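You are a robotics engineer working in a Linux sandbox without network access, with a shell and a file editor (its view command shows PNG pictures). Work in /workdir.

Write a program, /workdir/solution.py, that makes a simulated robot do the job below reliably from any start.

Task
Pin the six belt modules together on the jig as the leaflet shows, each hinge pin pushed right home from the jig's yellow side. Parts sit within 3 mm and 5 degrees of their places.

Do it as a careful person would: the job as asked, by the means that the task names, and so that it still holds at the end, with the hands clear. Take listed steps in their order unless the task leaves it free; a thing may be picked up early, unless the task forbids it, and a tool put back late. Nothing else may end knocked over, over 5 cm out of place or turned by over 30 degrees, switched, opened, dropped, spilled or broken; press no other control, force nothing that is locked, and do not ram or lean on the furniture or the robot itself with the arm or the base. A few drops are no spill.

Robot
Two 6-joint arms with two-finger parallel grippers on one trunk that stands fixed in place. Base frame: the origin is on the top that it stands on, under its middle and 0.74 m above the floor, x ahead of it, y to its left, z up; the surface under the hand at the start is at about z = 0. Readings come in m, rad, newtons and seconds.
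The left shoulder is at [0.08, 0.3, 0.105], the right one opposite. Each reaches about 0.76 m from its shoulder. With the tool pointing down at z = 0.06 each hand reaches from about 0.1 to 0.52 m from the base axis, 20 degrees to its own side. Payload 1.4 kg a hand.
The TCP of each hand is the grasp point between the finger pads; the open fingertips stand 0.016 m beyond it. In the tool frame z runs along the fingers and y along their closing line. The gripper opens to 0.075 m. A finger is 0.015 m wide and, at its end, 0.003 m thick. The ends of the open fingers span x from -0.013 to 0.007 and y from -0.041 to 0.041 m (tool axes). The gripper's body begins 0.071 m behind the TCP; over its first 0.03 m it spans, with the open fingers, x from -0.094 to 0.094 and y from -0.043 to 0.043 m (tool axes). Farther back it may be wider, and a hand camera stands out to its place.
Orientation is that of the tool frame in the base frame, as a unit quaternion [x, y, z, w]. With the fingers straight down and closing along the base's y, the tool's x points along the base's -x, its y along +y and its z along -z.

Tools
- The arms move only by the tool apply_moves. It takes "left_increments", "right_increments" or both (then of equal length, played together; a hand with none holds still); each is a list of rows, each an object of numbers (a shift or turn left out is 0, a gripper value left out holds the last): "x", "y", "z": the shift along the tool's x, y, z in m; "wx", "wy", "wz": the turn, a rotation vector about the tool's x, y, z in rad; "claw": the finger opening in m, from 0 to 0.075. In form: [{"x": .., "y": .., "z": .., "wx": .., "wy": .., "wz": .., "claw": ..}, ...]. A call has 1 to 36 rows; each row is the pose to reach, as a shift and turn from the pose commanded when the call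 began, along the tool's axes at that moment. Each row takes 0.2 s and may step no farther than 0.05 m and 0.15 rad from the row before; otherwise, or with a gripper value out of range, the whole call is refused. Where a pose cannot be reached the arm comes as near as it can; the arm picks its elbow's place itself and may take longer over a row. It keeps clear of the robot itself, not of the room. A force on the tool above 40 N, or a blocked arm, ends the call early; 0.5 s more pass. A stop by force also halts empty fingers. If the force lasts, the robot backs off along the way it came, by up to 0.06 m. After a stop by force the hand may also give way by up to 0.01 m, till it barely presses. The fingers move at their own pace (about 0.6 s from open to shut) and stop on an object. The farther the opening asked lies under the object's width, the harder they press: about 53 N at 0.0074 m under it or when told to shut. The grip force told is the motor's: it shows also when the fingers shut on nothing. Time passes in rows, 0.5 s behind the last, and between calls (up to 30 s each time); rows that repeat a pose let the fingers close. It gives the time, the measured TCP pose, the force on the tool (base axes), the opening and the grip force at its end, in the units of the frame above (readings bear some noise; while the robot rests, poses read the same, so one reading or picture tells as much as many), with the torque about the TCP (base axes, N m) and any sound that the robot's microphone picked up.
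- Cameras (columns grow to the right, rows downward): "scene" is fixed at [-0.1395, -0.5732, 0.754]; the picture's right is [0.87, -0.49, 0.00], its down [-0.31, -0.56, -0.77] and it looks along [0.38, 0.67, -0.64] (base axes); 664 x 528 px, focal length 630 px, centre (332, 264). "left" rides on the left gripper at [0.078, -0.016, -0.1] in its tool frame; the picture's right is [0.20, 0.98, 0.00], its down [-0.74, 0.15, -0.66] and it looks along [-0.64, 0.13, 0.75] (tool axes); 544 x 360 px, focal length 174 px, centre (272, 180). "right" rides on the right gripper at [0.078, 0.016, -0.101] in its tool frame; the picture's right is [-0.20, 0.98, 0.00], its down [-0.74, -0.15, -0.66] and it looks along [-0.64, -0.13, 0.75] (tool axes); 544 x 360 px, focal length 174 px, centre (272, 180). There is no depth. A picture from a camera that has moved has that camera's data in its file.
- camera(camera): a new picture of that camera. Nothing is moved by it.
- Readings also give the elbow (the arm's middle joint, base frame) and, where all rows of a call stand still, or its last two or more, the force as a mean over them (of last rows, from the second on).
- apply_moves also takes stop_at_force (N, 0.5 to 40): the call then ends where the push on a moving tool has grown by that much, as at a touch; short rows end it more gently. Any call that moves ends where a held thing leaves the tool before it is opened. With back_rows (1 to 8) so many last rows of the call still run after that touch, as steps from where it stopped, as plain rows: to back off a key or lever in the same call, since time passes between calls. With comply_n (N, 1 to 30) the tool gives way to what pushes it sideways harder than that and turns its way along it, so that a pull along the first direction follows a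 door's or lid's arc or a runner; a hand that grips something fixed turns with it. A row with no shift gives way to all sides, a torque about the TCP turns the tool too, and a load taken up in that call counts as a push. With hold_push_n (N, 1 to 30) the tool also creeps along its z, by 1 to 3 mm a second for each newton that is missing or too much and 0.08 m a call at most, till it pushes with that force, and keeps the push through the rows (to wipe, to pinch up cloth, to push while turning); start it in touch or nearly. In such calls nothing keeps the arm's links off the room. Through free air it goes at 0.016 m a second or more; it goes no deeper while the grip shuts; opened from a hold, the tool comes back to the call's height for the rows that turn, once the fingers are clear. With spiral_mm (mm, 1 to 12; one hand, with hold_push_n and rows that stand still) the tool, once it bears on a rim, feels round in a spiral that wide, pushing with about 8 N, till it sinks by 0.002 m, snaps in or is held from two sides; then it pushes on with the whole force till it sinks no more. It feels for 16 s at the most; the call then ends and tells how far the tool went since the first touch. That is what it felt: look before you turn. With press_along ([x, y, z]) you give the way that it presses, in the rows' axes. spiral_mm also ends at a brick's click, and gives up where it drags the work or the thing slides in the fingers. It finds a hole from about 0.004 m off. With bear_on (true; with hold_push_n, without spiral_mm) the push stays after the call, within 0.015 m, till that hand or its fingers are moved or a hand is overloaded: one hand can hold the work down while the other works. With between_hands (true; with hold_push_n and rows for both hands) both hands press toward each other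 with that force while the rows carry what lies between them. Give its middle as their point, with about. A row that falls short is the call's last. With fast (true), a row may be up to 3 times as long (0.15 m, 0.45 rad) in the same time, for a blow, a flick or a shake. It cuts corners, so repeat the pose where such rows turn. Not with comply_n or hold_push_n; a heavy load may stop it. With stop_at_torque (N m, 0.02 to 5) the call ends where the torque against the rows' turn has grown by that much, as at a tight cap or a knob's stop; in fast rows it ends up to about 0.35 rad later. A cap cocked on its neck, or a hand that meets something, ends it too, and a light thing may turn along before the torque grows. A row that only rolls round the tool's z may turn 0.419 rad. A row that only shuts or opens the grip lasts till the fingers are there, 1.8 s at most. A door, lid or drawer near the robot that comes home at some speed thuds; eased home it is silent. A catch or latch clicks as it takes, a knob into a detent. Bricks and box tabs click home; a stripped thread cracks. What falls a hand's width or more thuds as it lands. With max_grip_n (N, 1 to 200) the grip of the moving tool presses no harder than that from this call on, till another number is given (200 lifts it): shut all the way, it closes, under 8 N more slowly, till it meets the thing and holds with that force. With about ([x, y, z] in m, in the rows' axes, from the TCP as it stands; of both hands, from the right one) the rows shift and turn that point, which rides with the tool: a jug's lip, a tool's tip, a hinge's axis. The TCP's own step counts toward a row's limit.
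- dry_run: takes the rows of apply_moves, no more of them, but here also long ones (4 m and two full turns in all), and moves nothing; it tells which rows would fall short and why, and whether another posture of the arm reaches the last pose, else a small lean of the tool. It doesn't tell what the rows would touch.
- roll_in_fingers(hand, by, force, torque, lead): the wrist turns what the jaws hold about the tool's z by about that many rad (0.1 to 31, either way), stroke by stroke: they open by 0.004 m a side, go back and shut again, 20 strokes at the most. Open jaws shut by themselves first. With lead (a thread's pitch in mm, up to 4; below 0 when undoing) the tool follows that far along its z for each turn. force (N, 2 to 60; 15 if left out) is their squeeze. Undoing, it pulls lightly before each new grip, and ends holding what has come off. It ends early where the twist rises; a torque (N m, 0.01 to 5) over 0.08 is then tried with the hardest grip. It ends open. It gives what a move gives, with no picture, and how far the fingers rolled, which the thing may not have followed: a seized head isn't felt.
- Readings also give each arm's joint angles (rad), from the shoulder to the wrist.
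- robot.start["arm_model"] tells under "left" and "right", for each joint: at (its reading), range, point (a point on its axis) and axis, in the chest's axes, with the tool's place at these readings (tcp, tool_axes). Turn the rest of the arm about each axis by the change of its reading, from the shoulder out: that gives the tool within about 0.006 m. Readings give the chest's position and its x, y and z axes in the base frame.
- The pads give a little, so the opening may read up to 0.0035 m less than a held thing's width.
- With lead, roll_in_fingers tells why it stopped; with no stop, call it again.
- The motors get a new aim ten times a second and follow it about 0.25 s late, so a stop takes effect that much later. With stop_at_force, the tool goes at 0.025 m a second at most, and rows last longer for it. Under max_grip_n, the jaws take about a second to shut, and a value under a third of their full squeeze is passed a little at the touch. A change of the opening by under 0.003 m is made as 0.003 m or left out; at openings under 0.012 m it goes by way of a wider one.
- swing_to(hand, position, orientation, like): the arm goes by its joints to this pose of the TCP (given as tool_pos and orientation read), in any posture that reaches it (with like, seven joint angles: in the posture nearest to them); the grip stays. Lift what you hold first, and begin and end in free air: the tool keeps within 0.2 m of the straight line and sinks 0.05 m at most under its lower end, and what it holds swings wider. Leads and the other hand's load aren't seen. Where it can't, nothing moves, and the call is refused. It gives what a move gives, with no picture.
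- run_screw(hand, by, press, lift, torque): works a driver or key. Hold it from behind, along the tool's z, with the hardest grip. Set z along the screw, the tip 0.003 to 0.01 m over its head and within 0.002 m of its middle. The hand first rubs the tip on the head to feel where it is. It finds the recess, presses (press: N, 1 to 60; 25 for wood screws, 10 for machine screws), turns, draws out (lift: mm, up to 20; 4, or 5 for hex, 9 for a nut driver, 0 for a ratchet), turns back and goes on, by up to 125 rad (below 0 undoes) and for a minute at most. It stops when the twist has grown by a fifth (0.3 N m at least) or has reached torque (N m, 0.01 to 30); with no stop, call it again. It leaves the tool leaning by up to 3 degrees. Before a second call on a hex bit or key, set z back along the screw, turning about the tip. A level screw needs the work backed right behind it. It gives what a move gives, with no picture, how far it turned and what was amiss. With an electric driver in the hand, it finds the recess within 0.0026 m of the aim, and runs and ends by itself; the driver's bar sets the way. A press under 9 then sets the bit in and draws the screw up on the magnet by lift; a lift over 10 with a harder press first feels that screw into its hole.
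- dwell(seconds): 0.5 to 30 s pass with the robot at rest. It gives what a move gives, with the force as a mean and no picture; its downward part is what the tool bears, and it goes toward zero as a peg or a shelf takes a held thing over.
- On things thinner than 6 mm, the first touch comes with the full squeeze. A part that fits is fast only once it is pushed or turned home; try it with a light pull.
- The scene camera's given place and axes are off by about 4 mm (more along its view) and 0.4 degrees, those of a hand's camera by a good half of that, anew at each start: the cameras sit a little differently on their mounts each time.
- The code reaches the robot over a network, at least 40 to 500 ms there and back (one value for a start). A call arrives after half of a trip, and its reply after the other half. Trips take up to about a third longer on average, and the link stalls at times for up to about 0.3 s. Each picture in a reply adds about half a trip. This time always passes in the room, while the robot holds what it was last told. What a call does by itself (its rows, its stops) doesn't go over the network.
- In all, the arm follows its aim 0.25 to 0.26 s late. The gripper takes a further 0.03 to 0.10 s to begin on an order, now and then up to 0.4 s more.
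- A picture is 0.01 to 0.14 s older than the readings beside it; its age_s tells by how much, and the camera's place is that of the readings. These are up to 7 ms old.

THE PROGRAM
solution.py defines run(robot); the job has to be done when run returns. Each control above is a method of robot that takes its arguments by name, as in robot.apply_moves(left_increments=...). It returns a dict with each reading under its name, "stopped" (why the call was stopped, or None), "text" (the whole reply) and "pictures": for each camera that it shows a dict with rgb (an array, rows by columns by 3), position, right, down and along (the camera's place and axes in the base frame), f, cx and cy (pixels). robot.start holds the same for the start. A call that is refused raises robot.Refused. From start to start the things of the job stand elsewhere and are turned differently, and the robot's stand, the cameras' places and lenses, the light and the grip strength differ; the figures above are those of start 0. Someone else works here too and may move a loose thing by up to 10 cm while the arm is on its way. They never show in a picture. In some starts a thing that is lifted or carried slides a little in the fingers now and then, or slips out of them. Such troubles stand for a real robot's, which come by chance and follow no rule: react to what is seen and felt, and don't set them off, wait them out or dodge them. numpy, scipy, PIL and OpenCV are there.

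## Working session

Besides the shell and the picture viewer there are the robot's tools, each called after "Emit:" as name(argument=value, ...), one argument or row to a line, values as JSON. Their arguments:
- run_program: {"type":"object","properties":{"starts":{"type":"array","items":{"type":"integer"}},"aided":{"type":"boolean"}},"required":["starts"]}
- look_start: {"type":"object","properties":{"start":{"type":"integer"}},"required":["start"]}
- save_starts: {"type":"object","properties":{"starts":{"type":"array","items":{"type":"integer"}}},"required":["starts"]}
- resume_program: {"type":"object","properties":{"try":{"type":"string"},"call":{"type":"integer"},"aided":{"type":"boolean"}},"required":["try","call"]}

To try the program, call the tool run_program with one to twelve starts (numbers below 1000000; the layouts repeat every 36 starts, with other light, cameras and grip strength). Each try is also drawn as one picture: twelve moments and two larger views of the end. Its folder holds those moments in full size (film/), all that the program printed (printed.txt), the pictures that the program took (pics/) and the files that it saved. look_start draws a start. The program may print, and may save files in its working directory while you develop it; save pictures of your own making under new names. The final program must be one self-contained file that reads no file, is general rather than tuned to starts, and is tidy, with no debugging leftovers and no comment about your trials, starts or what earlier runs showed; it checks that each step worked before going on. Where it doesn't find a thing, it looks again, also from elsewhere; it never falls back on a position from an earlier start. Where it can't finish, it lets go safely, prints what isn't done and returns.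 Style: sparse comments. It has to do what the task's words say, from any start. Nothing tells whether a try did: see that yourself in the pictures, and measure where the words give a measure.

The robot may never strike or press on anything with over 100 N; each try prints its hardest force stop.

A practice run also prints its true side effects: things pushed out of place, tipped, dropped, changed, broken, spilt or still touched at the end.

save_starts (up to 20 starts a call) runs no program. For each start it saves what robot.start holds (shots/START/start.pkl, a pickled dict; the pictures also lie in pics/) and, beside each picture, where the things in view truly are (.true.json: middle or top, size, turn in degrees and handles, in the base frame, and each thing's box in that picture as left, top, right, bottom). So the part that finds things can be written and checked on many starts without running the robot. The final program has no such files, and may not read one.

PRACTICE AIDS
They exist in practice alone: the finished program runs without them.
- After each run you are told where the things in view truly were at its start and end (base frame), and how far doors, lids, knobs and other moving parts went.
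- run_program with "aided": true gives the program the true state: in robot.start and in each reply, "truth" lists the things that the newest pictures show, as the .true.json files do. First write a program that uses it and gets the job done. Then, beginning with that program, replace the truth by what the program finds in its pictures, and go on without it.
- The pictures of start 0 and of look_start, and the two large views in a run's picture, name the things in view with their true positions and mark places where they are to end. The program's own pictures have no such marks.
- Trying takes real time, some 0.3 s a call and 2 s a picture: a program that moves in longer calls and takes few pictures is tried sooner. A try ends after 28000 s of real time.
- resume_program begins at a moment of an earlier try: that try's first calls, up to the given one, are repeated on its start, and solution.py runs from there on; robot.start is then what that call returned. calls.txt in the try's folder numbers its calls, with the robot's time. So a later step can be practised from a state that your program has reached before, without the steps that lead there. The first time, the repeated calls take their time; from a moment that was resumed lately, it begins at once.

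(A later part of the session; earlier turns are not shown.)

```bash
cd /workdir && cat src/a_head.py src/b_arm.py src/c_shapes.py src/d_belief.py src/y_dev.py src/z_run.py
```

```text
import collections
import contextlib
import itertools
import re

import cv2
import numpy as np
from scipy.spatial import ConvexHull
from scipy.spatial.transform import Rotation

X, Y, Z = np.eye(3)


# ---------------------------------------------------------------- poses

def rot(vector):
    return cv2.Rodrigues(np.asarray(vector, float))[0]


def rotvec(matrix):
    return Rotation.from_matrix(matrix).as_rotvec()


def pose(p=(0, 0, 0), R=np.eye(3)):
    T = np.eye(4)
    T[:3, :3], T[:3, 3] = R, p
    return T


def turned(vector):
    return pose(R=rot(vector))


def degrees(first, last, step):
    return np.radians(np.arange(first, last + 1, step))


def inv(T):
    return pose(-T[:3, :3].T @ T[:3, 3], T[:3, :3].T)


def carry(T, points):
    points = np.asarray(points)
    return points @ T[..., :3, :3].swapaxes(-1, -2) + (T[..., None, :3, 3] if points.ndim > 1 else T[..., :3, 3])


def nudged(T, step):
    return pose(T[:3, 3] + step[:3], rot(step[3:]) @ T[:3, :3])


def gap(A, B):
    """The shift and turn, in base axes, that take pose A to pose B."""
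    return np.r_[B[:3, 3] - A[:3, 3], rotvec(B[:3, :3] @ A[:3, :3].T)]


def skew(v):
    return np.array([[0, -v[2], v[1]], [v[2], 0, -v[0]], [-v[1], v[0], 0]])


def norm(v):
    return np.linalg.norm(v, axis=-1)


def unit(v):
    return v / np.maximum(norm(v), 1e-12)[..., None]


def dot(a, b):
    return (a * b).sum(-1)


# ---------------------------------------------------------------- kinematics
# Joint values are those of the left arm; the right arm is its mirror image.

SIDE = {"left": 1, "right": -1}
LOW = np.array([-2.583, -1.536, 0.035, -1.536, 0.035, -2.059])
HIGH = np.array([3.019, 2.059, 3.054, 1.536, 3.107, 2.059])
OFFSETS = np.array([[.06, .3, 0], [.02, 0, .105], [0, 0, .264], [-.06, 0, .245], [0, 0, .074], [0, 0, .1663]])
AXES = np.array([-Z, Y, Y, Y, -X, -Z])
ZEROS = np.array([0, 0, 0, 0, np.pi / 2, 0])
TCP_OFFSET = 0.044
DOWN = np.diag([-1., 1., -1.])


def link_frames(hand, q):
    """Frames of the six links for joint values (..., 6); the last one is the tool's."""
    q = np.asarray(q) - ZEROS
    frames, T = [], np.eye(4)
    for j, (offset, axis) in enumerate(zip(OFFSETS, AXES)):
        K, angle = skew(axis), q[..., j, None, None]
        step = np.tile(pose(offset), q.shape[:-1] + (1, 1))
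        step[..., :3, :3] += np.sin(angle) * K + (1 - np.cos(angle)) * (K @ K)
        T = T @ step
        frames.append(T)
    frames[-1] = T @ pose(TCP_OFFSET * X)
    mirror = np.array([1, SIDE[hand], 1, 1])
    return np.stack(frames, -3) * np.outer(mirror, mirror)


def tool_pose(hand, q):
    return link_frames(hand, q)[..., 5, :, :]


def joints_for(hand, T):
    """Joint values for tool poses (..., 4, 4); NaN where the arm is too short."""
    mirror = np.array([1, SIDE[hand], 1, 1])
    T = T * np.outer(mirror, mirror)
    x, y, z, p = np.moveaxis(T[..., :3, :], -1, 0)
    wrist = p - OFFSETS[5, 2] * z - TCP_OFFSET * x - OFFSETS[0]
    heading = np.arctan2(wrist[..., 1], wrist[..., 0])
    out = np.stack([np.cos(heading), np.sin(heading), 0 * heading], -1)
    across = np.cross(Z, out)
    pitch = np.arctan2(dot(z, out), z[..., 2]) % (2 * np.pi)
    u = dot(wrist, out) - OFFSETS[4, 2] * np.sin(pitch) - OFFSETS[1, 0]
    v = wrist[..., 2] - OFFSETS[4, 2] * np.cos(pitch) - OFFSETS[1, 2]
    upper, fore = norm(OFFSETS[2:4])
    with np.errstate(invalid="ignore"):
        bend = np.arccos((u * u + v * v - upper ** 2 - fore ** 2) / (2 * upper * fore))
    shoulder = np.arctan2(u, v) - np.arctan2(fore * np.sin(bend), upper + fore * np.cos(bend))
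    elbow = bend + np.arctan2(-OFFSETS[3, 0], OFFSETS[3, 2])
    return np.stack([-heading, shoulder, elbow, pitch - shoulder - elbow,
                     np.arccos(np.clip(-dot(z, across), -1, 1)),
                     np.arctan2(-dot(x, across), dot(y, across))], -1)


def slack(q):
    """How far the joints are from their limits, in rad."""
    return np.nan_to_num(np.minimum(q - LOW, HIGH - q), nan=-1).min(-1)


def jacobian(hand, q):
    T = tool_pose(hand, q)
    return np.stack([gap(T, moved) for moved in tool_pose(hand, q + 1e-5 * np.eye(6))], 1) / 1e-5


# ---------------------------------------------------------------- shapes (drawn in mm)

MM = 0.001
TABLE, WHITE, BLUE, YELLOW, ORANGE, DARK, STEEL, OTHER = range(8)


def box(x0, x1, y0, y1, z0, z1):
    return np.array(list(itertools.product((x0, x1), (y0, y1), (z0, z1))), float)


def lathe(profile, y=0.0, sides=16):
    angles = (np.arange(sides) + .5) * 2 * np.pi / sides
    return np.array([(x, y + 1.006 * r * np.cos(a), 1.006 * r * np.sin(a)) for x, r in profile for a in angles])


class Solid:
    """A convex piece of one colour."""

    def __init__(self, corners, colour, outlined=True):
        self.corners, self.colour, self.edges = corners * MM, colour, []
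        hull = ConvexHull(self.corners)
        self.planes = np.unique(hull.equations.round(7), axis=0)
        self.centre = self.corners.mean(0)
        self.radius = norm(self.corners - self.centre).max()
        normals = hull.equations[:, :3]
        for i, k in itertools.product(range(len(normals) * outlined), range(3)):
            j = hull.neighbors[i, k]
            if j > i and normals[i] @ normals[j] < .9999:
                self.edges.append((*self.corners[np.delete(hull.simplices[i], k)], normals[i], normals[j]))

    def outside(self, points):
        """A lower bound of the distance; below zero inside."""
        beyond = norm(np.maximum(np.maximum(self.corners.min(0) - points, points - self.corners.max(0)), 0))
        return np.maximum((points @ self.planes[:, :3].T + self.planes[:, 3]).max(-1), np.where(beyond > 0, beyond, -1))

    def entry(self, origin, rays):
        slope = rays @ self.planes[:, :3].T
        with np.errstate(divide="ignore", invalid="ignore"):
            t = -(self.planes[:, :3] @ origin + self.planes[:, 3]) / slope
        near, far = np.where(slope < 0, t, 0).max(1), np.where(slope > 0, t, np.inf).min(1)
        return np.where(near < far - 1e-4, near, np.inf)


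class Shape:
    """Solids with sample points on their edges, and coarser blocks to keep clear of."""

    def __init__(self, solids, blocks=(), spacing=1.5 * MM):
        self.solids, self.blocks = solids, [Solid(b, OTHER, False) for b in blocks]
        self.corners = np.vstack([s.corners for s in solids])
        samples = [np.zeros((0, 13))]
        for solid in solids:
            twins = [s for s in solids if s is not solid and s.colour == solid.colour]
            rows = [np.r_[a + (b - a) * (k + .5) / n, unit(b - a), n1, n2, norm(b - a) / n]
                    for a, b, n1, n2 in solid.edges for n in [round(norm(b - a) / spacing)] for k in range(n)]
            rows = np.reshape(rows, (-1, 13))
            for twin in twins:
                rows = rows[twin.outside(rows[:, :3]) > 1e-5]
            samples.append(rows)
        self.points, self.tangents, self.faces_a, self.faces_b, lengths = np.split(np.vstack(samples), [3, 6, 9, 12], 1)
        self.lengths = lengths[:, 0]


def module_shape(colour):
    """x runs along the hinges; the origin is the middle of the slot."""
    solids, blocks = [], [box(-27.5, 27.5, -10.2, 10.2, -8, 8)]
    for turn in ([1, 1, 1], [-1, -1, 1]):
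        solids += [Solid(box(11, 27.5, -10.2, 10.2, -7.9, 7.9) * turn, colour),
                   Solid(box(-11, 11, 5, 10.2, -7.9, 7.9) * turn, colour)]
        for x in (23.3, 4.65, -14.):
            solids += [Solid(lathe([(x - 4.2, 7.6), (x + 4.2, 7.6)], 19.1) * turn, colour),
                       Solid(box(x - 4.2, x + 4.2, 10.2, 19.1, -7.45, 7.45) * turn, colour, False)]
        blocks.append(lathe([(-18.2, 7.8), (27.5, 7.8)], 19.1, 8) * turn)
    if colour == BLUE:
        blocks.append(box(-26.8, 26.8, -2.3, 2.3, 7.9, 35.9))
        solids.append(Solid(blocks[-1], colour))
    return Shape(solids, blocks)


def jig_shape():
    blocks = [box(-29.6, 29.6, -149.7, 149.7, 0, 5.1), box(-17.9, 17.9, -124.6, 124.6, 5.1, 35.2)]
    solids = [Solid(b, DARK) for b in blocks]
    solids += [Solid(box(-29.7, -17.9, -125, 125, 5.1, 5.3), YELLOW), Solid(box(-18.1, -17.9, -125, 125, 5.7, 29.5), YELLOW)]
    for y in PEGS / MM:
        peg = np.vstack([box(-10.5, 10.5, -4.5, 4.5, 35.2, 43.2), box(-8.65, 8.65, -2.7, 2.7, 49.4, 49.4)])
        solids.append(Solid(peg + y * Y, STEEL))
    return Shape(solids, blocks + [box(-10.5, 10.5, -99.5, 99.5, 35.2, 49.4)], 2 * MM)


def pin_shape():
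    """x runs from the head to the tip."""
    head, shaft = [(-34, 6), (-22, 6)], [(-22, 2.58), (28, 2.58), (34, 1.2)]
    return Shape([Solid(lathe(head), ORANGE), Solid(lathe(shaft, sides=12), STEEL)],
                 [lathe(head, sides=8), lathe(shaft, sides=8)], 1.0 * MM)


def rack_shape():
    rails = (-23.7, -17.8), (17.3, 23)
    blocks = [box(-24.1, 26.5, -104.6, 104.6, .8, 3.7)] + [box(*x, -104.5, 104.5, 3.7, 17.1) for x in rails]
    middles = [y * Y for y in CRADLES[:, 1] / MM]
    lugs = [box(*x, 3.6 * side, 6.1 * side, 17.1, 20.8) + y for x in rails for y in middles for side in (1, -1)]
    return Shape([Solid(b, DARK) for b in blocks + lugs], blocks + [box(*rails[0], -6.5, 6.5, 17, 22) + y for y in middles], 2 * MM)


def leaflet_shape():
    """The printed side faces -x; the origin is the middle of its foot."""
    prism = np.array([(x, y, z) for y in (-210, 210) for x, z in ((0, 0), (193, 0), (116, 265), (108, 265))], float)
    return Shape([Solid(prism, OTHER, False)], [prism])


def finger_shape(side):
    """In the tool's axes, with the pad at y = 0."""
    cuts = [[(6, 0, 14.2), (6, 2.7, 14.2), (-5.8, 0, 13.3), (-5.8, 2.7, 13.3)],
            [(6.4, .7, -12.8), (6.4, 7.3, -12.8), (-29.6, .9, -12.8), (-29.6, 3.6, -12.8)],
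            [(6.4, 3.4, -54.5), (6.4, 24.8, -54.5), (-57.5, 2.3, -54.5), (-57.5, 5, -54.5)]]
    solids = [Solid(np.array(a + b) * [1, side, 1], DARK) for a, b in zip(cuts, cuts[1:])]
    blocks = [np.array(cuts[0] + cuts[1]), np.vstack([box(-31, 6.4, 1, 9, -12.8, -12.8), box(-60, 6.4, 3, 25, -54.5, -54.5)])]
    return Shape(solids + [Solid(box(-60, 8, 1, 27, -71, -54.5) * [1, side, 1], DARK, False)], blocks, 2 * MM)


PEGS = (2.5 - np.arange(6)) * 38 * MM
HINGES = (PEGS[1:] + PEGS[:-1]) / 2
BELT = (WHITE, BLUE, WHITE, WHITE, BLUE, WHITE)     # the leaflet's order, from the left
BELT_HEIGHT, BELT_HALF_WIDTH, MODULE_HALF_HEIGHT = 43.2 * MM, 27.5 * MM, 8 * MM
PIN_HALF, PIN_NECK, HEAD_MIDDLE, HEAD_RADIUS = 34 * MM, -22 * MM, -28 * MM, 6 * MM
CRADLES = np.array([(-3.4, y, 20.6) for y in (86, 41, 0, -45, -86)]) * MM

SHAPES = {WHITE: module_shape(WHITE), BLUE: module_shape(BLUE), ORANGE: pin_shape(), "jig": jig_shape(),
          "rack": rack_shape(), "leaflet": leaflet_shape(), "finger+": finger_shape(1), "finger-": finger_shape(-1),
          "palm": Shape([Solid(box(-94, 12, -45, 45, -92, -57), DARK, False)])}


# ---------------------------------------------------------------- what is believed to be where

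class Unknown:
    """Six numbers of the belief."""

    def __init__(self, world, value, sigma):
        self.world, self.value = world, value
        self.slot = slice(len(world.cov), len(world.cov) + 6)
        world.cov = np.pad(world.cov, (0, 6))
        world.unknowns.append(self)
        self.forget(sigma)

    def forget(self, sigma):
        self.fade(0.0, sigma)

    def fade(self, kept, sigma):
        cov = self.world.cov
        cov[self.slot] *= kept
        cov[:, self.slot] *= kept
        self.doubt(np.sqrt(1 - kept ** 2) * np.asarray(sigma))

    def doubt(self, sigma):
        self.world.cov[self.slot, self.slot] += np.diag(np.square(sigma))

    def shift(self, step):
        self.value = self.value + step


class Body(Unknown):
    """A pose on a parent (a body, an arm, or None for the table), uncertain in its own axes."""

    def __init__(self, world, kind, T, sigma, parent=None):
        super().__init__(world, T, sigma)
        self.kind, self.parent, self.present = kind, parent, kind is not None

    @property
    def shape(self):
        return SHAPES[self.kind]

    @property
    def pose(self):
        return self.value if self.parent is None else self.parent.pose @ self.value

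    @property
    def place(self):
        return self.pose[:3, 3]

    def put(self, T, sigma, parent=None):
        self.value, self.parent, self.present = T, parent, True
        self.forget(sigma)

    def rock(self, pivot, sigma):
        """Doubts the turn about a point of its own."""
        A = twist_at(pivot)[:, 3:] * sigma
        self.world.cov[self.slot, self.slot] += A @ A.T

    def shift(self, step):
        self.value = self.value @ pose(step[:3], rot(step[3:]))

    def sway(self):
        """How the body moves, as a twist about the base origin, with each number of the belief."""
        H = np.zeros((6, len(self.world.cov))) if self.parent is None else self.parent.sway()
        H[:, self.slot] += twist_at(self.place) @ np.kron(np.eye(2), self.pose[:3, :3])
        return H


def twist_at(point):
    A = np.eye(6)
    A[:3, 3:] = skew(point)
    return A


def spread(along, up, tilt, yaw):
    return np.array([along, along, up, tilt, tilt, yaw])


class World:
    def __init__(self):
        self.cov, self.unknowns, self.arms = np.zeros((0, 0)), [], []

    @property
    def bodies(self):
        return [u for u in self.unknowns if isinstance(u, Body) and u.present]

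    def shift(self, step):
        for unknown in self.unknowns:
            if step[unknown.slot].any():
                unknown.shift(step[unknown.slot])

    def save(self):
        return self.cov.copy(), [dict(vars(u)) for u in self.unknowns]

    def restore(self, saved):
        self.cov = saved[0].copy()
        for unknown, state in zip(self.unknowns, saved[1]):
            vars(unknown).update(state)


def cast(bodies, origin, rays):
    """For unit rays: the distance to what is hit first, its colour and its number in bodies (-1: none)."""
    with np.errstate(divide="ignore"):
        depth = np.where(rays[:, 2] < 0, (-MM - origin[2]) / rays[:, 2], 9.0)
    colour, owner = np.where(rays[:, 2] < 0, TABLE, OTHER), np.full(len(rays), -1)
    for number, body in enumerate(bodies):
        T = inv(body.pose)
        start, local = carry(T, origin), rays @ T[:3, :3].T
        for solid in body.shape.solids:
            toward = solid.centre - start
            near = np.flatnonzero((local @ toward) ** 2 > toward @ toward - solid.radius ** 2)
            if len(near):
                entry = solid.entry(start, local[near])
                first = entry < depth[near]
                depth[near[first]], colour[near[first]], owner[near[first]] = entry[first], solid.colour, number
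    return depth, colour, owner


# ---- development only
import pickle, time as _time
np.set_printoptions(precision=1, suppress=True, linewidth=220)
USUAL = {h + k for h in SIDE for k in ('_tool_pos', '_width', '_orientation', '_joint angles', '_finger_force', '_elbow', '_torque', '_wrist_force', '_mean force', " joints allow a turn about the tool's z of")} | {'chest position', 'chest axes', 'truth', 'text', 'pictures', 'stopped', 'arm_model', 'taken', 'clock'}
class Recorder:
    def __init__(s, robot):
        s.robot, s.log, s.Refused = robot, [], robot.Refused
        s.start = robot.start; s.truth = robot.start.get('truth'); s.keep('start', {}, robot.start)
    def keep(s, name, k, r):
        r = dict(r)
        if r.get('truth'): s.truth = r['truth']
        if 'pictures' in r: r['pictures'] = {c: {**p, 'rgb': cv2.imencode('.png', p['rgb'])[1]} for c, p in r['pictures'].items()}
        s.log.append((name, k, r))
        if name != 'dry_run' and (r.get('stopped') or set(r) - USUAL): log('   !!', len(s.log) - 1 + s.offset, name, r.get('stopped'), {k: r[k] for k in set(r) - USUAL})
    def __getattr__(s, name):
        def call(**k):
            try: r = getattr(s.robot, name)(**k)
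            except s.Refused as why:
                s.log.append(('refused ' + name, k, {'text': str(why)})); log('   !! refused', len(s.log) - 1 + s.offset, name, str(why)[:200]); raise
            s.keep(name, k, r); return r
        return call
    def dump(s): pickle.dump(s.log, open('log.pkl', 'wb')); open('log.txt', 'w').write('\n'.join(LOG) + '\n')

def state_of(sc):
    ids = {id(x): i for i, x in enumerate(sc.unknowns + sc.arms)}
    return dict(cov=sc.cov.astype(np.float64), u=[(u.value, getattr(u, 'present', None), ids.get(id(getattr(u, 'parent', None)))) for u in sc.unknowns],
                arms=[(a.read, a.width, a.command, a.latest) for a in sc.arms], table={k: table_colour(v) for k, v in sc.samples.items()})
def set_state(sc, st):
    L = sc.unknowns + sc.arms; sc.cov = st['cov'].copy()
    for u, (v, p, par) in zip(sc.unknowns, st['u']):
        u.value = v
        if p is not None: u.present = p; u.parent = None if par is None else L[par]
    for a, s in zip(sc.arms, st['arms']): a.read, a.width, a.command, a.latest = s
    sc.samples = {k: [np.tile(v, (100, 100, 1))] * 4 for k, v in st['table'].items()}
_view = Scene.view
def _v(sc, arm=None):
    st = state_of(sc); v = _view(sc, arm)
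    if hasattr(sc.robot, 'log') and isinstance(sc.robot, Recorder):
        sc.robot.log[-1][1]['state'] = st; v.n = len(sc.robot.log) - 1 + sc.robot.offset
    return v
Scene.view = _v
Recorder.offset = 0
_fit = Scene.fit
def _f(sc, view, body, *a, **k):
    ok = _fit(sc, view, body, *a, **k); f = Fit.last
    log(f'      [{getattr(view, "n", "")}] {body.kind} {"ok" if ok else "FAIL"} e{f.edge_score:.2f} c{f.colour_score:.2f} n{f.length:.0f}', f.step[view.camera.parent.play.slot] * 1e3 if view.camera.parent and body.parent is None else '')
    return ok
Scene.fit = _f
_run = Fit.run
def _r(f, *a, **k):
    Fit.last = f; return _run(f, *a, **k)
Fit.run = _r
LOG = []
def log(*a):
    LOG.append(' '.join(map(str, a)))
def checkpoint(job, name):
    r = job.scene.robot; n = len(r.log) - 1 + r.offset
    pickle.dump((n, state_of(job.scene)), open(f'ck_{n}.pkl', 'wb')); log('CHECKPOINT', name, n)
def resumed(robot, run, name):
    log = pickle.load(open(f'/workdir/runs/{run}/log.pkl', 'rb'))
    start = dict(log[0][2]); start['pictures'] = {c: {**p, 'rgb': cv2.imdecode(p['rgb'], 1)} for c, p in start['pictures'].items()}
    n, st = pickle.load(open(f'/workdir/runs/{run}/ck_{name}.pkl', 'rb'))[:2]
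    class R:
        def __getattr__(s, k): return getattr(robot, k)
    r = R(); r.start = start
    rec = Recorder(r); rec.offset = n
    job = Job(rec); set_state(job.scene, st)
    return rec, job

RESUME = None
def run(robot):
    if RESUME: robot, job = resumed(robot, *RESUME)
    else: robot = Recorder(robot); job = Job(robot)
    try:
        if RESUME: job.start = lambda: None
        try:
            job.work()
        except Trouble as why:
            print("Stopped:", why)
        job.finish()
        print('troubles', sum(l.startswith('TROUBLE') for l in LOG), 'calls', len(robot.log))
    finally: robot.dump()
```

```bash
cd /workdir && grep -h -E "PLAN orange|PLAN 4|TROUBLE" runs/024_start151/log.txt | head -30; echo; grep -h -E "PLAN 4" runs/024_start1[456]*/log.txt | awk '{print}' | cut -c1-150 | head -60; cat tmp/t.sh tmp/ck.py tmp/ed.py; cat src/e_view.py
```

```text
PLAN 4 [ 251.3 -428.4   20.6] right 0.51 turn 4 grip 3 variant 7 rest None []
TROUBLE pin 5 is not home the right arm was stopped: stopped in row 7 (right hand): the held thing left the tool; the commanded pose is now the measured one
PLAN 4 [ 250.9 -255.6   21. ] left 1.44 turn 2 grip 13 variant 7 rest None []
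PLAN 4 [ 250.  -385.6   21.1] right 1.21 turn 4 grip 5 variant 7 rest None []
PLAN 4 [ 224.9 -430.4   20.7] right 1.63 turn 3 grip 32 variant 6 rest None []
PLAN 4 [ 250.5 -300.1   20.9] left 2.18 turn 1 grip 12 variant 8 rest None []
PLAN 4 [ 250.4 -341.6   21. ] left 2.27 turn 1 grip 12 variant 8 rest None []
TROUBLE pin 2 is not home the fingers met something beside a part
PLAN 4 [ 250.3 -342.5   20.6] left 2.85 turn 1 grip 12 variant 8 rest None []
TROUBLE pin 2 is not home a part is not in the fingers as it was
TROUBLE pin 2 is not home no hand can bring a part to its place
TROUBLE pin 2 is not home no hand can bring a part to its place
TROUBLE inspection a pin is not in its hinge

PLAN 4 [ 270.5 -250.8   20.9] left 0.32 turn 2 grip 13 variant 7 rest None []
PLAN 4 [ 271.8 -422.4   20.7] right 0.56 turn 4 grip 3 variant 9 rest None []
PLAN 4 [ 271.5 -380.9   20.9] right 1.09 turn 4 grip 5 variant 8 rest None []
PLAN 4 [ 270.7 -295.    20.9] left 1.17 turn 1 grip 13 variant 8 rest None []
PLAN 4 [ 271.1 -336.4   20.9] left 1.52 turn 1 grip 13 variant 8 rest None []
PLAN 4 [ 278.8 -146.    20.7] left 0.15 turn 3 grip 16 variant 7 rest None []
PLAN 4 [ 279.7 -190.    20.7] right 0.29 turn 3 grip 3 variant 7 rest None []
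PLAN 4 [ 283.3 -230.7   20.8] left 0.33 turn 2 grip 13 variant 8 rest None []
PLAN 4 [ 284.6 -275.3   20.7] left 1.19 turn 1 grip 13 variant 8 rest None []
PLAN 4 [ 285.8 -317.1   20.6] left 1.2 turn 1 grip 13 variant 7 rest None []
PLAN 4 [ 273.1 -156.8   20.8] left 0.14 turn 3 grip 16 variant 7 rest None []
PLAN 4 [ 272.5 -201.3   20.7] right 0.48 turn 3 grip 3 variant 7 rest None []
PLAN 4 [ 272.  -243.4   20.9] left 0.63 turn 2 grip 14 variant 7 rest None []
PLAN 4 [ 271.2 -287.9   20.7] left 1.2 turn 1 grip 13 variant 7 rest None []
PLAN 4 [ 270.5 -329.6   20.3] left 1.58 turn 1 grip 13 variant 8 rest None []
PLAN 4 [ 260.5 -486.    20.7] right 1.1 turn 3 grip 4 variant 4 rest None []
PLAN 4 [ 257.8 -527.6   20.5] right 0.39 turn 3 grip 3 variant 5 rest None []
PLAN 4 [ 258.4 -441.4   21. ] right 0.46 turn 3 grip 3 variant 7 rest None []
PLAN 4 [ 259.2 -399.9   21. ] right 0.8 turn 4 grip 4 variant 7 rest None []
PLAN 4 [ 260.  -355.4   20.9] right 2.09 turn 4 grip 5 variant 10 rest None []
PLAN 4 [ 251.3 -428.4   20.6] right 0.51 turn 4 grip 3 variant 7 rest None []
PLAN 4 [ 250.9 -255.6   21. ] left 1.44 turn 2 grip 13 variant 7 rest None []
PLAN 4 [ 250.  -385.6   21.1] right 1.21 turn 4 grip 5 variant 7 rest None []
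PLAN 4 [ 224.9 -430.4   20.7] right 1.63 turn 3 grip 32 variant 6 rest None []
PLAN 4 [ 250.5 -300.1   20.9] left 2.18 turn 1 grip 12 variant 8 rest None []
PLAN 4 [ 250.4 -341.6   21. ] left 2.27 turn 1 grip 12 variant 8 rest None []
PLAN 4 [ 250.3 -342.5   20.6] left 2.85 turn 1 grip 12 variant 8 rest None []
PLAN 4 [ 279.7 -444.9   20.5] right 2.95 turn 3 grip 5 variant 4 rest None []
PLAN 4 [ 279.5 -486.2   20.6] right 1.22 turn 3 grip 5 variant 5 rest None []
PLAN 4 [ 279.5 -530.7   20.6] right 0.42 turn 3 grip 3 variant 5 rest None []
PLAN 4 [ 279.7 -572.7   20.5] right 0.27 turn 3 grip 3 variant 7 rest None []
PLAN 4 [ 278.1 -400.2   20.9] right 0.6 turn 4 grip 3 variant 7 rest None []
PLAN 4 [271.9  48.5  20.8] right 5.35 turn 3 grip 5 variant 10 rest None []
PLAN 4 [270.1   3.8  20.8] left 3.18 turn 3 grip 5 variant 3 rest None []
PLAN 4 [269.2 -37.2  20.8] right 1.56 turn 3 grip 3 variant 10 rest None []
PLAN 4 [268.1 -82.5  20.8] right 0.42 turn 3 grip 3 variant 9 rest None []
PLAN 4 [ 267.  -124.6   20.7] right 0.29 turn 3 grip 2 variant 8 rest None []
#!/bin/bash
# t.sh run [context]: troubles of all starts of a run
for d in /workdir/runs/$1*; do echo "=== $(basename $d)"; grep -v "^      \[.* ok\|miss\|load True [01]\|fed [0-9]\|seat \|at part\|seated True\|CHECKPOINT\|   refused" $d/log.txt | sed 's/np.int64//g; s/\(\.[0-9][0-9]\)[0-9]*/\1/g; s/hand out of reach, approached as far as the arm can//' | cut -c1-200 | grep -B${2:-2} TROUBLE | uniq; done
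"""offline job from a checkpoint, with a robot that accepts every dry run"""
exec(open('/workdir/tmp/lib.py').read())
exec(open('/workdir/src/y_dev.py').read().split('_view = Scene.view')[0])
log=print
def job_at(run,n):
    L=pickle.load(open(f'/workdir/runs/{run}/log.pkl','rb'))
    class R:
        Refused=KeyError; start=unpack(L[0][2])
        def dry_run(**k): return {'text':'ok'}
        def apply_moves(**k): raise End()
    job=Job(R); set_state(job.scene,pickle.load(open(f'/workdir/runs/{run}/ck_{n}.pkl','rb'))[1])
    def go(arm,path,*a,**k): arm.assume(path[-1]-(arm.q-arm.read),arm.width); arm.latest=arm.read,arm.width; arm.command=tool_pose(arm.hand,arm.read)
    Arm.go=go
    return job
def sub(f,a,b,n=1):
    f='/workdir/src/'+f if '/' not in f else f
    s=open(f).read(); assert s.count(a)>=1,(f,a); open(f,'w').write(s.replace(a,b) if n==0 else s.replace(a,b,n))
def span(f,a,b,new):
    f='/workdir/src/'+f
    s=open(f).read(); i=s.index(a); j=s.index(b,i+1) if b else len(s); open(f,'w').write(s[:i]+new+s[j:])


# ---------------------------------------------------------------- pictures

def ramp(value, zero, one):
    return np.clip((value - zero) / (one - zero), 0, 1)


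def table_colour(images):
    pixels = np.vstack([image.reshape(-1, 3)[::7] for image in images]) + 4.0
    red, blue = np.log(pixels[:, 1] / pixels[:, 0]), np.log(pixels[:, 1] / pixels[:, 2])
    green = (pixels[:, 1] > 45) & (red > .05) & (blue > 0) & (red + blue > .25) & (red + blue < 1.2)
    return np.median(pixels[green], 0) - 4 if green.sum() > 500 else np.array([102., 123., 105.])


def colour_maps(rgb, table):
    """How well each pixel suits each colour, judged against the table's green."""
    logs = np.log((cv2.GaussianBlur(rgb.astype(np.float32), (0, 0), .6) + 8) / np.float32(table + 8))
    a, b, light = logs[..., 0] - logs[..., 1], logs[..., 2] - logs[..., 1], logs.mean(-1)
    blue, orange = ramp(b - a, .2, .45), ramp(a, .42, .6) * ramp(b, .15, 0)
    yellow = ramp(b, -.12, -.35) * (1 - orange) * ramp(a, .1, .2)
    plain = np.clip(1 - blue - orange - yellow, 0, 1)
    green = plain * ramp(a + b, .21, .11) * ramp(light, -1.2, -.7) * ramp(light, .65, .45)
    grey = plain - green
    white = grey * (.6 + .4 * ramp(light, -.9, .1)) * ramp(light, -1.5, -1.)
    return np.stack([green, white, blue, yellow, orange, grey * ramp(light, .1, -.4), grey + .4 * green, np.full_like(a, .5)])


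class View:
    """A picture with the camera that took it and how the arms stood."""

    def __init__(self, world, camera, picture, table):
        self.world, self.camera, self.rgb = world, camera, picture["rgb"]
        self.focal, self.centre = picture["f"], np.array([picture["cx"], picture["cy"]]) - .5
        self.size = np.array(self.rgb.shape[1::-1])
        self.postures = [(arm.read, arm.width) for arm in world.arms]
        self.maps = colour_maps(self.rgb, table)
        root = np.sqrt(self.rgb.astype(np.float32) / 255)
        light = root @ np.float32([.3, .59, .11])
        self.tones = np.dstack([light, root[..., 0] - light, root[..., 2] - light])
        self.blurred = {}
        self.open = self.unhidden()

    def recall(self):
        for arm, posture in zip(self.world.arms, self.postures):
            arm.assume(*posture)

    def pixels(self, seen):
        return seen[..., :2] / np.maximum(seen[..., 2:], .005) * self.focal + self.centre

    def project(self, points):
        return self.pixels(carry(inv(self.camera.pose), points))

    def rays(self, uv):
        return unit(np.c_[(uv - self.centre) / self.focal, np.ones(len(uv))]) @ self.camera.pose[:3, :3].T

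    def ground(self, uv, height):
        """Where a pixel's ray meets a level plane."""
        ray, origin = self.rays(np.array([uv]))[0], self.camera.place
        return origin + ray * (height - origin[2]) / min(ray[2], -.02)

    def inside(self, uv, border=0):
        return ((uv >= border) & (uv <= self.size - 1 - border)).all(-1)

    def at(self, image, uv, *layer):
        u, v = np.moveaxis(np.clip(uv + .5, 0, self.size - 1).astype(np.int32), -1, 0)
        return image[(*layer, v, u)]

    def soft(self, blur):
        if blur not in self.blurred:
            self.blurred[blur] = np.stack([cv2.GaussianBlur(m, (0, 0), blur) for m in self.maps]) if blur else self.maps
        return self.blurred[blur]

    def outline(self, body):
        mask = np.zeros(self.rgb.shape[:2], np.uint8)
        T = inv(self.camera.pose) @ body.pose
        for solid in body.shape.solids:
            seen = carry(T, solid.corners)
            if seen[:, 2].max() > .01:
                cv2.fillConvexPoly(mask, cv2.convexHull(self.pixels(seen).round().astype(np.int32)), 1)
        return mask

    def unhidden(self):
        """Where no arm but the camera's own gripper may stand in the way."""
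        mask = np.ones(self.rgb.shape[:2], np.uint8)
        balls = [TRUNK] + [arm.balls(arm.q)[:LINK_BALLS if arm is self.camera.parent else None] for arm in self.world.arms]
        for *place, radius in np.vstack(balls):
            seen = carry(inv(self.camera.pose), place)
            if seen[2] > 1.2 * radius:
                rim = cv2.convexHull(self.pixels(seen + radius * BALL).round().astype(np.int32))
                cv2.fillConvexPoly(mask, rim, 0)
        return mask > 0

    def beyond_gripper(self, group=()):
        """The open part of the picture, less the own gripper and its load unless these are looked at."""
        arm, mask = self.camera.parent, self.open
        if arm is not None and not any(body.parent is arm for body in group):
            for body in self.world.bodies:
                if body.parent is arm:
                    mask = mask & (cv2.dilate(self.outline(body), np.ones((3, 3))) == 0)
        return mask

    def blobs(self, colour, height, least):
        """Patches of a colour as (place, area, share of table around), reckoned on a level plane."""
        free = self.beyond_gripper()
        strong = self.maps[colour] > (.88 if colour == WHITE else .5)
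        mask = cv2.morphologyEx((strong & free).astype(np.uint8), cv2.MORPH_CLOSE, np.ones((3, 3)))
        _, _, stats, middles = cv2.connectedComponentsWithStats(mask)
        found = []
        for pixels, uv in zip(stats[1:, 4], middles[1:]):
            if pixels >= 4:
                place, right, down = (self.ground(uv + step, height) for step in ([0, 0], [1, 0], [0, 1]))
                area = pixels * norm(np.cross(right - place, down - place))
                if area > least and -.1 < place[0] < .75 and abs(place[1]) < .9:
                    ring = self.project(place * [1, 1, 0] + .05 * RING)
                    ring = ring[self.inside(ring) & self.at(free, ring)]
                    found.append((place, area, self.at(self.maps[TABLE], ring).sum() / max(len(ring), 1)))
        return found


RING = np.array([(np.cos(a), np.sin(a), 0) for a in np.arange(24) * np.pi / 12])
BALL = unit(np.array([p for p in itertools.product((-1, 0, 1), repeat=3) if any(p)], float))


class Fit:
    """Brings the belief about a group of bodies into line with one picture."""

    def __init__(self, view, group):
        self.view, self.group, self.world = view, group, view.world
        self.others = [body for body in self.world.bodies if body not in group]
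        self.open = view.beyond_gripper(group)
        self.step = np.zeros(len(self.world.cov))
        self.rng = np.random.default_rng(0)

    def move(self, step):
        self.world.shift(step)
        self.step += step

    def patches(self, count):
        """Points on the group and just around it, with the colours that they should show."""
        view, origin = self.view, self.view.camera.place
        shape = np.max([view.outline(body) for body in self.group], 0)
        rim = int(np.clip(np.sqrt(shape.sum()) / 7, 2, 12))
        v, u = np.nonzero(cv2.dilate(shape, cv2.getStructuringElement(cv2.MORPH_ELLIPSE, (2 * rim + 1,) * 2)))
        rays = view.rays(np.c_[u, v][self.rng.permutation(len(u))[:count]])
        depth, colour, owner = cast(self.group, origin, rays)
        own = owner >= 0
        if own.sum() < 8:
            return None
        nearest = (rays @ rays[own].T).argmax(1)
        depth = np.where(own, depth, np.minimum(depth, depth[own][nearest]))
        behind, backdrop, _ = cast(self.others, origin, rays)
        keep = (behind > depth - MM) & (own | (backdrop != OTHER))
        colour = np.where(own, colour, backdrop)[keep]
        kinds = colour + 8 * own[keep]
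        weight = np.bincount(kinds)[kinds] ** -.5
        return (origin + rays * depth[:, None])[keep], colour, weight / max(weight.sum(), 1e-9), own[keep]

    def agreement(self, uv, colour, weight, blur):
        seen = weight * (self.view.inside(uv) & self.view.at(self.open, uv))
        return (dot(seen, self.view.at(self.view.soft(blur), uv, colour)) + .35 * (1 - seen.sum(-1))), seen.sum(-1)

    def search(self, tries):
        """Cross-entropy search on the colours, within the present doubt."""
        view = self.view
        H = self.group[0].sway() - view.camera.sway()
        values, vectors = np.linalg.eigh(H @ self.world.cov @ H.T)
        vectors, roots = vectors[:, values > 1e-12], np.sqrt(values[values > 1e-12])
        to_state = self.world.cov @ H.T @ vectors / roots
        where, scatter = np.zeros(len(roots)), 1.3 * np.eye(len(roots))
        for _ in range(3):
            found = self.patches(600)
            if found is None or not len(found[0]):
                return
            points, colour, weight, _ = found
            T, twists = inv(view.camera.pose), (vectors * roots).T
            flow = np.float32((twists[:, None, :3] + np.cross(twists[:, None, 3:], points)) @ T[:3, :3].T)
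            seen, best = np.float32(carry(T, points)), np.zeros(len(roots))
            for _ in range(4):
                steps = best + self.rng.normal(size=(tries, len(roots))) @ scatter.T
                steps[0] = best
                uv = view.pixels(seen + np.tensordot(np.float32(steps), flow, 1))
                reach = np.median(norm(uv - uv[0]))
                if reach < .8:
                    break
                score = self.agreement(uv, colour, weight, int(2 ** np.clip(np.log2(reach / 4) // 1, -1, 3)))[0]
                elite = steps[np.argsort(.002 * dot(steps + where, steps + where) - score)[:tries // 14]]
                best = elite[:len(elite) // 2].mean(0)
                scatter = np.linalg.cholesky(.8 * np.atleast_2d(np.cov(elite.T)) + .2 * scatter @ scatter.T)
                tries = min(tries, 250)
            self.move(to_state @ best)
            where += best
            if reach < .8:
                return

    def edges(self):
        """Per body, the edge samples in sight and the colours on their two sides."""
        view, origin, found = self.view, self.view.camera.place, []
        for body in self.group:
            shape, T = body.shape, body.pose
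            sight = shape.points - carry(inv(T), origin)
            a, b = dot(shape.faces_a, sight) < 0, dot(shape.faces_b, sight) < 0
            ahead = (carry(T, shape.points) - origin) @ view.camera.pose[:3, 2] > .02
            index = np.flatnonzero(ahead & ((a != b) | (a & b & (dot(shape.faces_a, shape.faces_b) < .85))))
            uv = self.lay(body, index)[1]
            index = index[view.inside(uv, 4) & view.at(self.open, uv)]
            points, uv, normal, length = self.lay(body, index)
            rays = view.rays(np.vstack([uv, uv - 1.3 * normal, uv + 1.3 * normal]))
            depth, colour, owner = (x.reshape(3, -1) for x in cast(self.group + self.others, origin, rays))
            distance = norm(points - origin)
            crowded = ((owner[1:] >= len(self.group)) & (depth[1:] < distance - 3 * MM)).any(0)
            keep = (depth[0] > distance - .8 * MM) & ~crowded
            found.append((body, index[keep], colour[1:, keep], np.minimum(length[keep], 3)))
        return found

    def lay(self, body, index):
        shape, T = body.shape, body.pose
        points = carry(T, shape.points[index])
        uv = self.view.project(points)
        along = (self.view.project(points + 1e-4 * shape.tangents[index] @ T[:3, :3].T) - uv) / 1e-4
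        return points, uv, unit(along)[:, ::-1] * [1, -1], norm(along) * shape.lengths[index]

    def trace(self, uv, normal, colours, reach):
        """The likeliest edge on each normal, and the trust in it."""
        view, offsets = self.view, np.arange(-reach - 1, reach + 1.01, .5)
        line, profile = uv[:, None] + offsets[:, None] * normal[:, None], 0
        for side in (-.8, 0, .8):
            spots = np.float32(line + side * normal[:, None, ::-1] * [-1, 1])
            profile += cv2.remap(view.tones, spots[..., 0], spots[..., 1], cv2.INTER_LINEAR, borderMode=cv2.BORDER_REPLICATE) / 3
        slope, offsets = norm(profile[:, 3:] - profile[:, :-3]), offsets[1:-2] + .25
        before, here, after = slope[:, :-2], slope[:, 1:-1], slope[:, 2:]
        offsets = offsets[1:-1] + .25 * np.clip((before - after) / np.minimum(before - 2 * here + after, -1e-6), -1, 1)
        suits = 1
        for colour, side in zip(colours, (-1.6, 1.6)):
            spots = uv[:, None] + (offsets + side)[..., None] * normal[:, None]
            suits = suits * (.2 + .8 * view.at(view.maps, spots, colour[:, None]))
        trust = ((here >= before) & (here > after)) * ramp(here, .02, .08) * np.sqrt(suits)
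        pick = np.arange(len(uv)), (trust * np.exp(-.5 * (offsets / (.6 * reach)) ** 2)).argmax(1)
        return uv + offsets[pick][:, None] * normal, trust[pick]

    def refine(self, reaches):
        """Iterated Kalman update on the edges; gives the share of them that were found."""
        view, cov = self.view, self.world.cov
        for k, reach in enumerate(reaches):
            if k in (0, len(reaches) - 2):
                edges = [edge for edge in self.edges() if len(edge[1])]
            marks = []
            for body, index, colours, length in edges:
                _, uv, normal, _ = self.lay(body, index)
                target, trust = self.trace(uv, normal, colours, reach)
                border = np.where(colours[0] != colours[1], 1, .5 if reach < 3 else .1)
                marks.append((body, index, target, normal, trust, length * border))
            for _ in range(2):
                A, b, self.found = np.zeros_like(cov), np.zeros(len(cov)), {}
                T, own = view.camera.pose, view.camera.sway()
                for body, index, target, normal, trust, length in marks:
                    points = carry(body.pose, body.shape.points[index])
                    seen = carry(inv(T), points)
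                    miss = dot(target - view.pixels(seen), normal)
                    pull = np.c_[normal, -dot(normal, seen[:, :2]) / seen[:, 2]] * view.focal / seen[:, 2:] @ T[:3, :3].T
                    J, H = np.c_[pull, np.cross(points, pull)], body.sway() - own
                    weight = length * trust / (1 + (miss / (.33 * reach)) ** 2) / EDGE_NOISE ** 2
                    A += H.T @ (J.T * weight @ J) @ H
                    b += H.T @ (J.T @ (weight * miss))
                    self.found[body] = np.array([dot(length, np.minimum(2 * trust, 1) * (abs(miss) < .8)), length.sum()])
                gain = np.linalg.solve(np.eye(len(cov)) + cov @ A, cov)
                self.move(gain @ (b + A @ self.step) - self.step)
        self.world.cov = (gain + gain.T) / 2
        hits, self.length = sum(self.found.values(), np.zeros(2))
        return hits / max(self.length, 30)

    def run(self, tries=250):
        """Fits, and gives a score from 0 to 1."""
        if tries:
            self.search(tries)
        self.edge_score = self.refine((4, 3, 2, 1.5))
        found, self.colour_score, self.seen = self.patches(1200), 0.0, 0.0
        if found is not None and len(found[0]):
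            points, colour, weight, own = found
            uv = self.view.project(points)
            scores = []
            for part in (own, ~own):
                seen = weight * part * self.view.at(self.open, uv)
                scores.append((dot(seen, self.view.at(self.view.maps, uv, colour)) + 1e-4) / (seen.sum() + 2e-4))
            self.colour_score = min(scores[0], np.mean(scores))
        return np.sqrt(self.edge_score * self.colour_score)


EDGE_NOISE = 2.0    # px, for one px of edge; generous, since neighbours err alike
```

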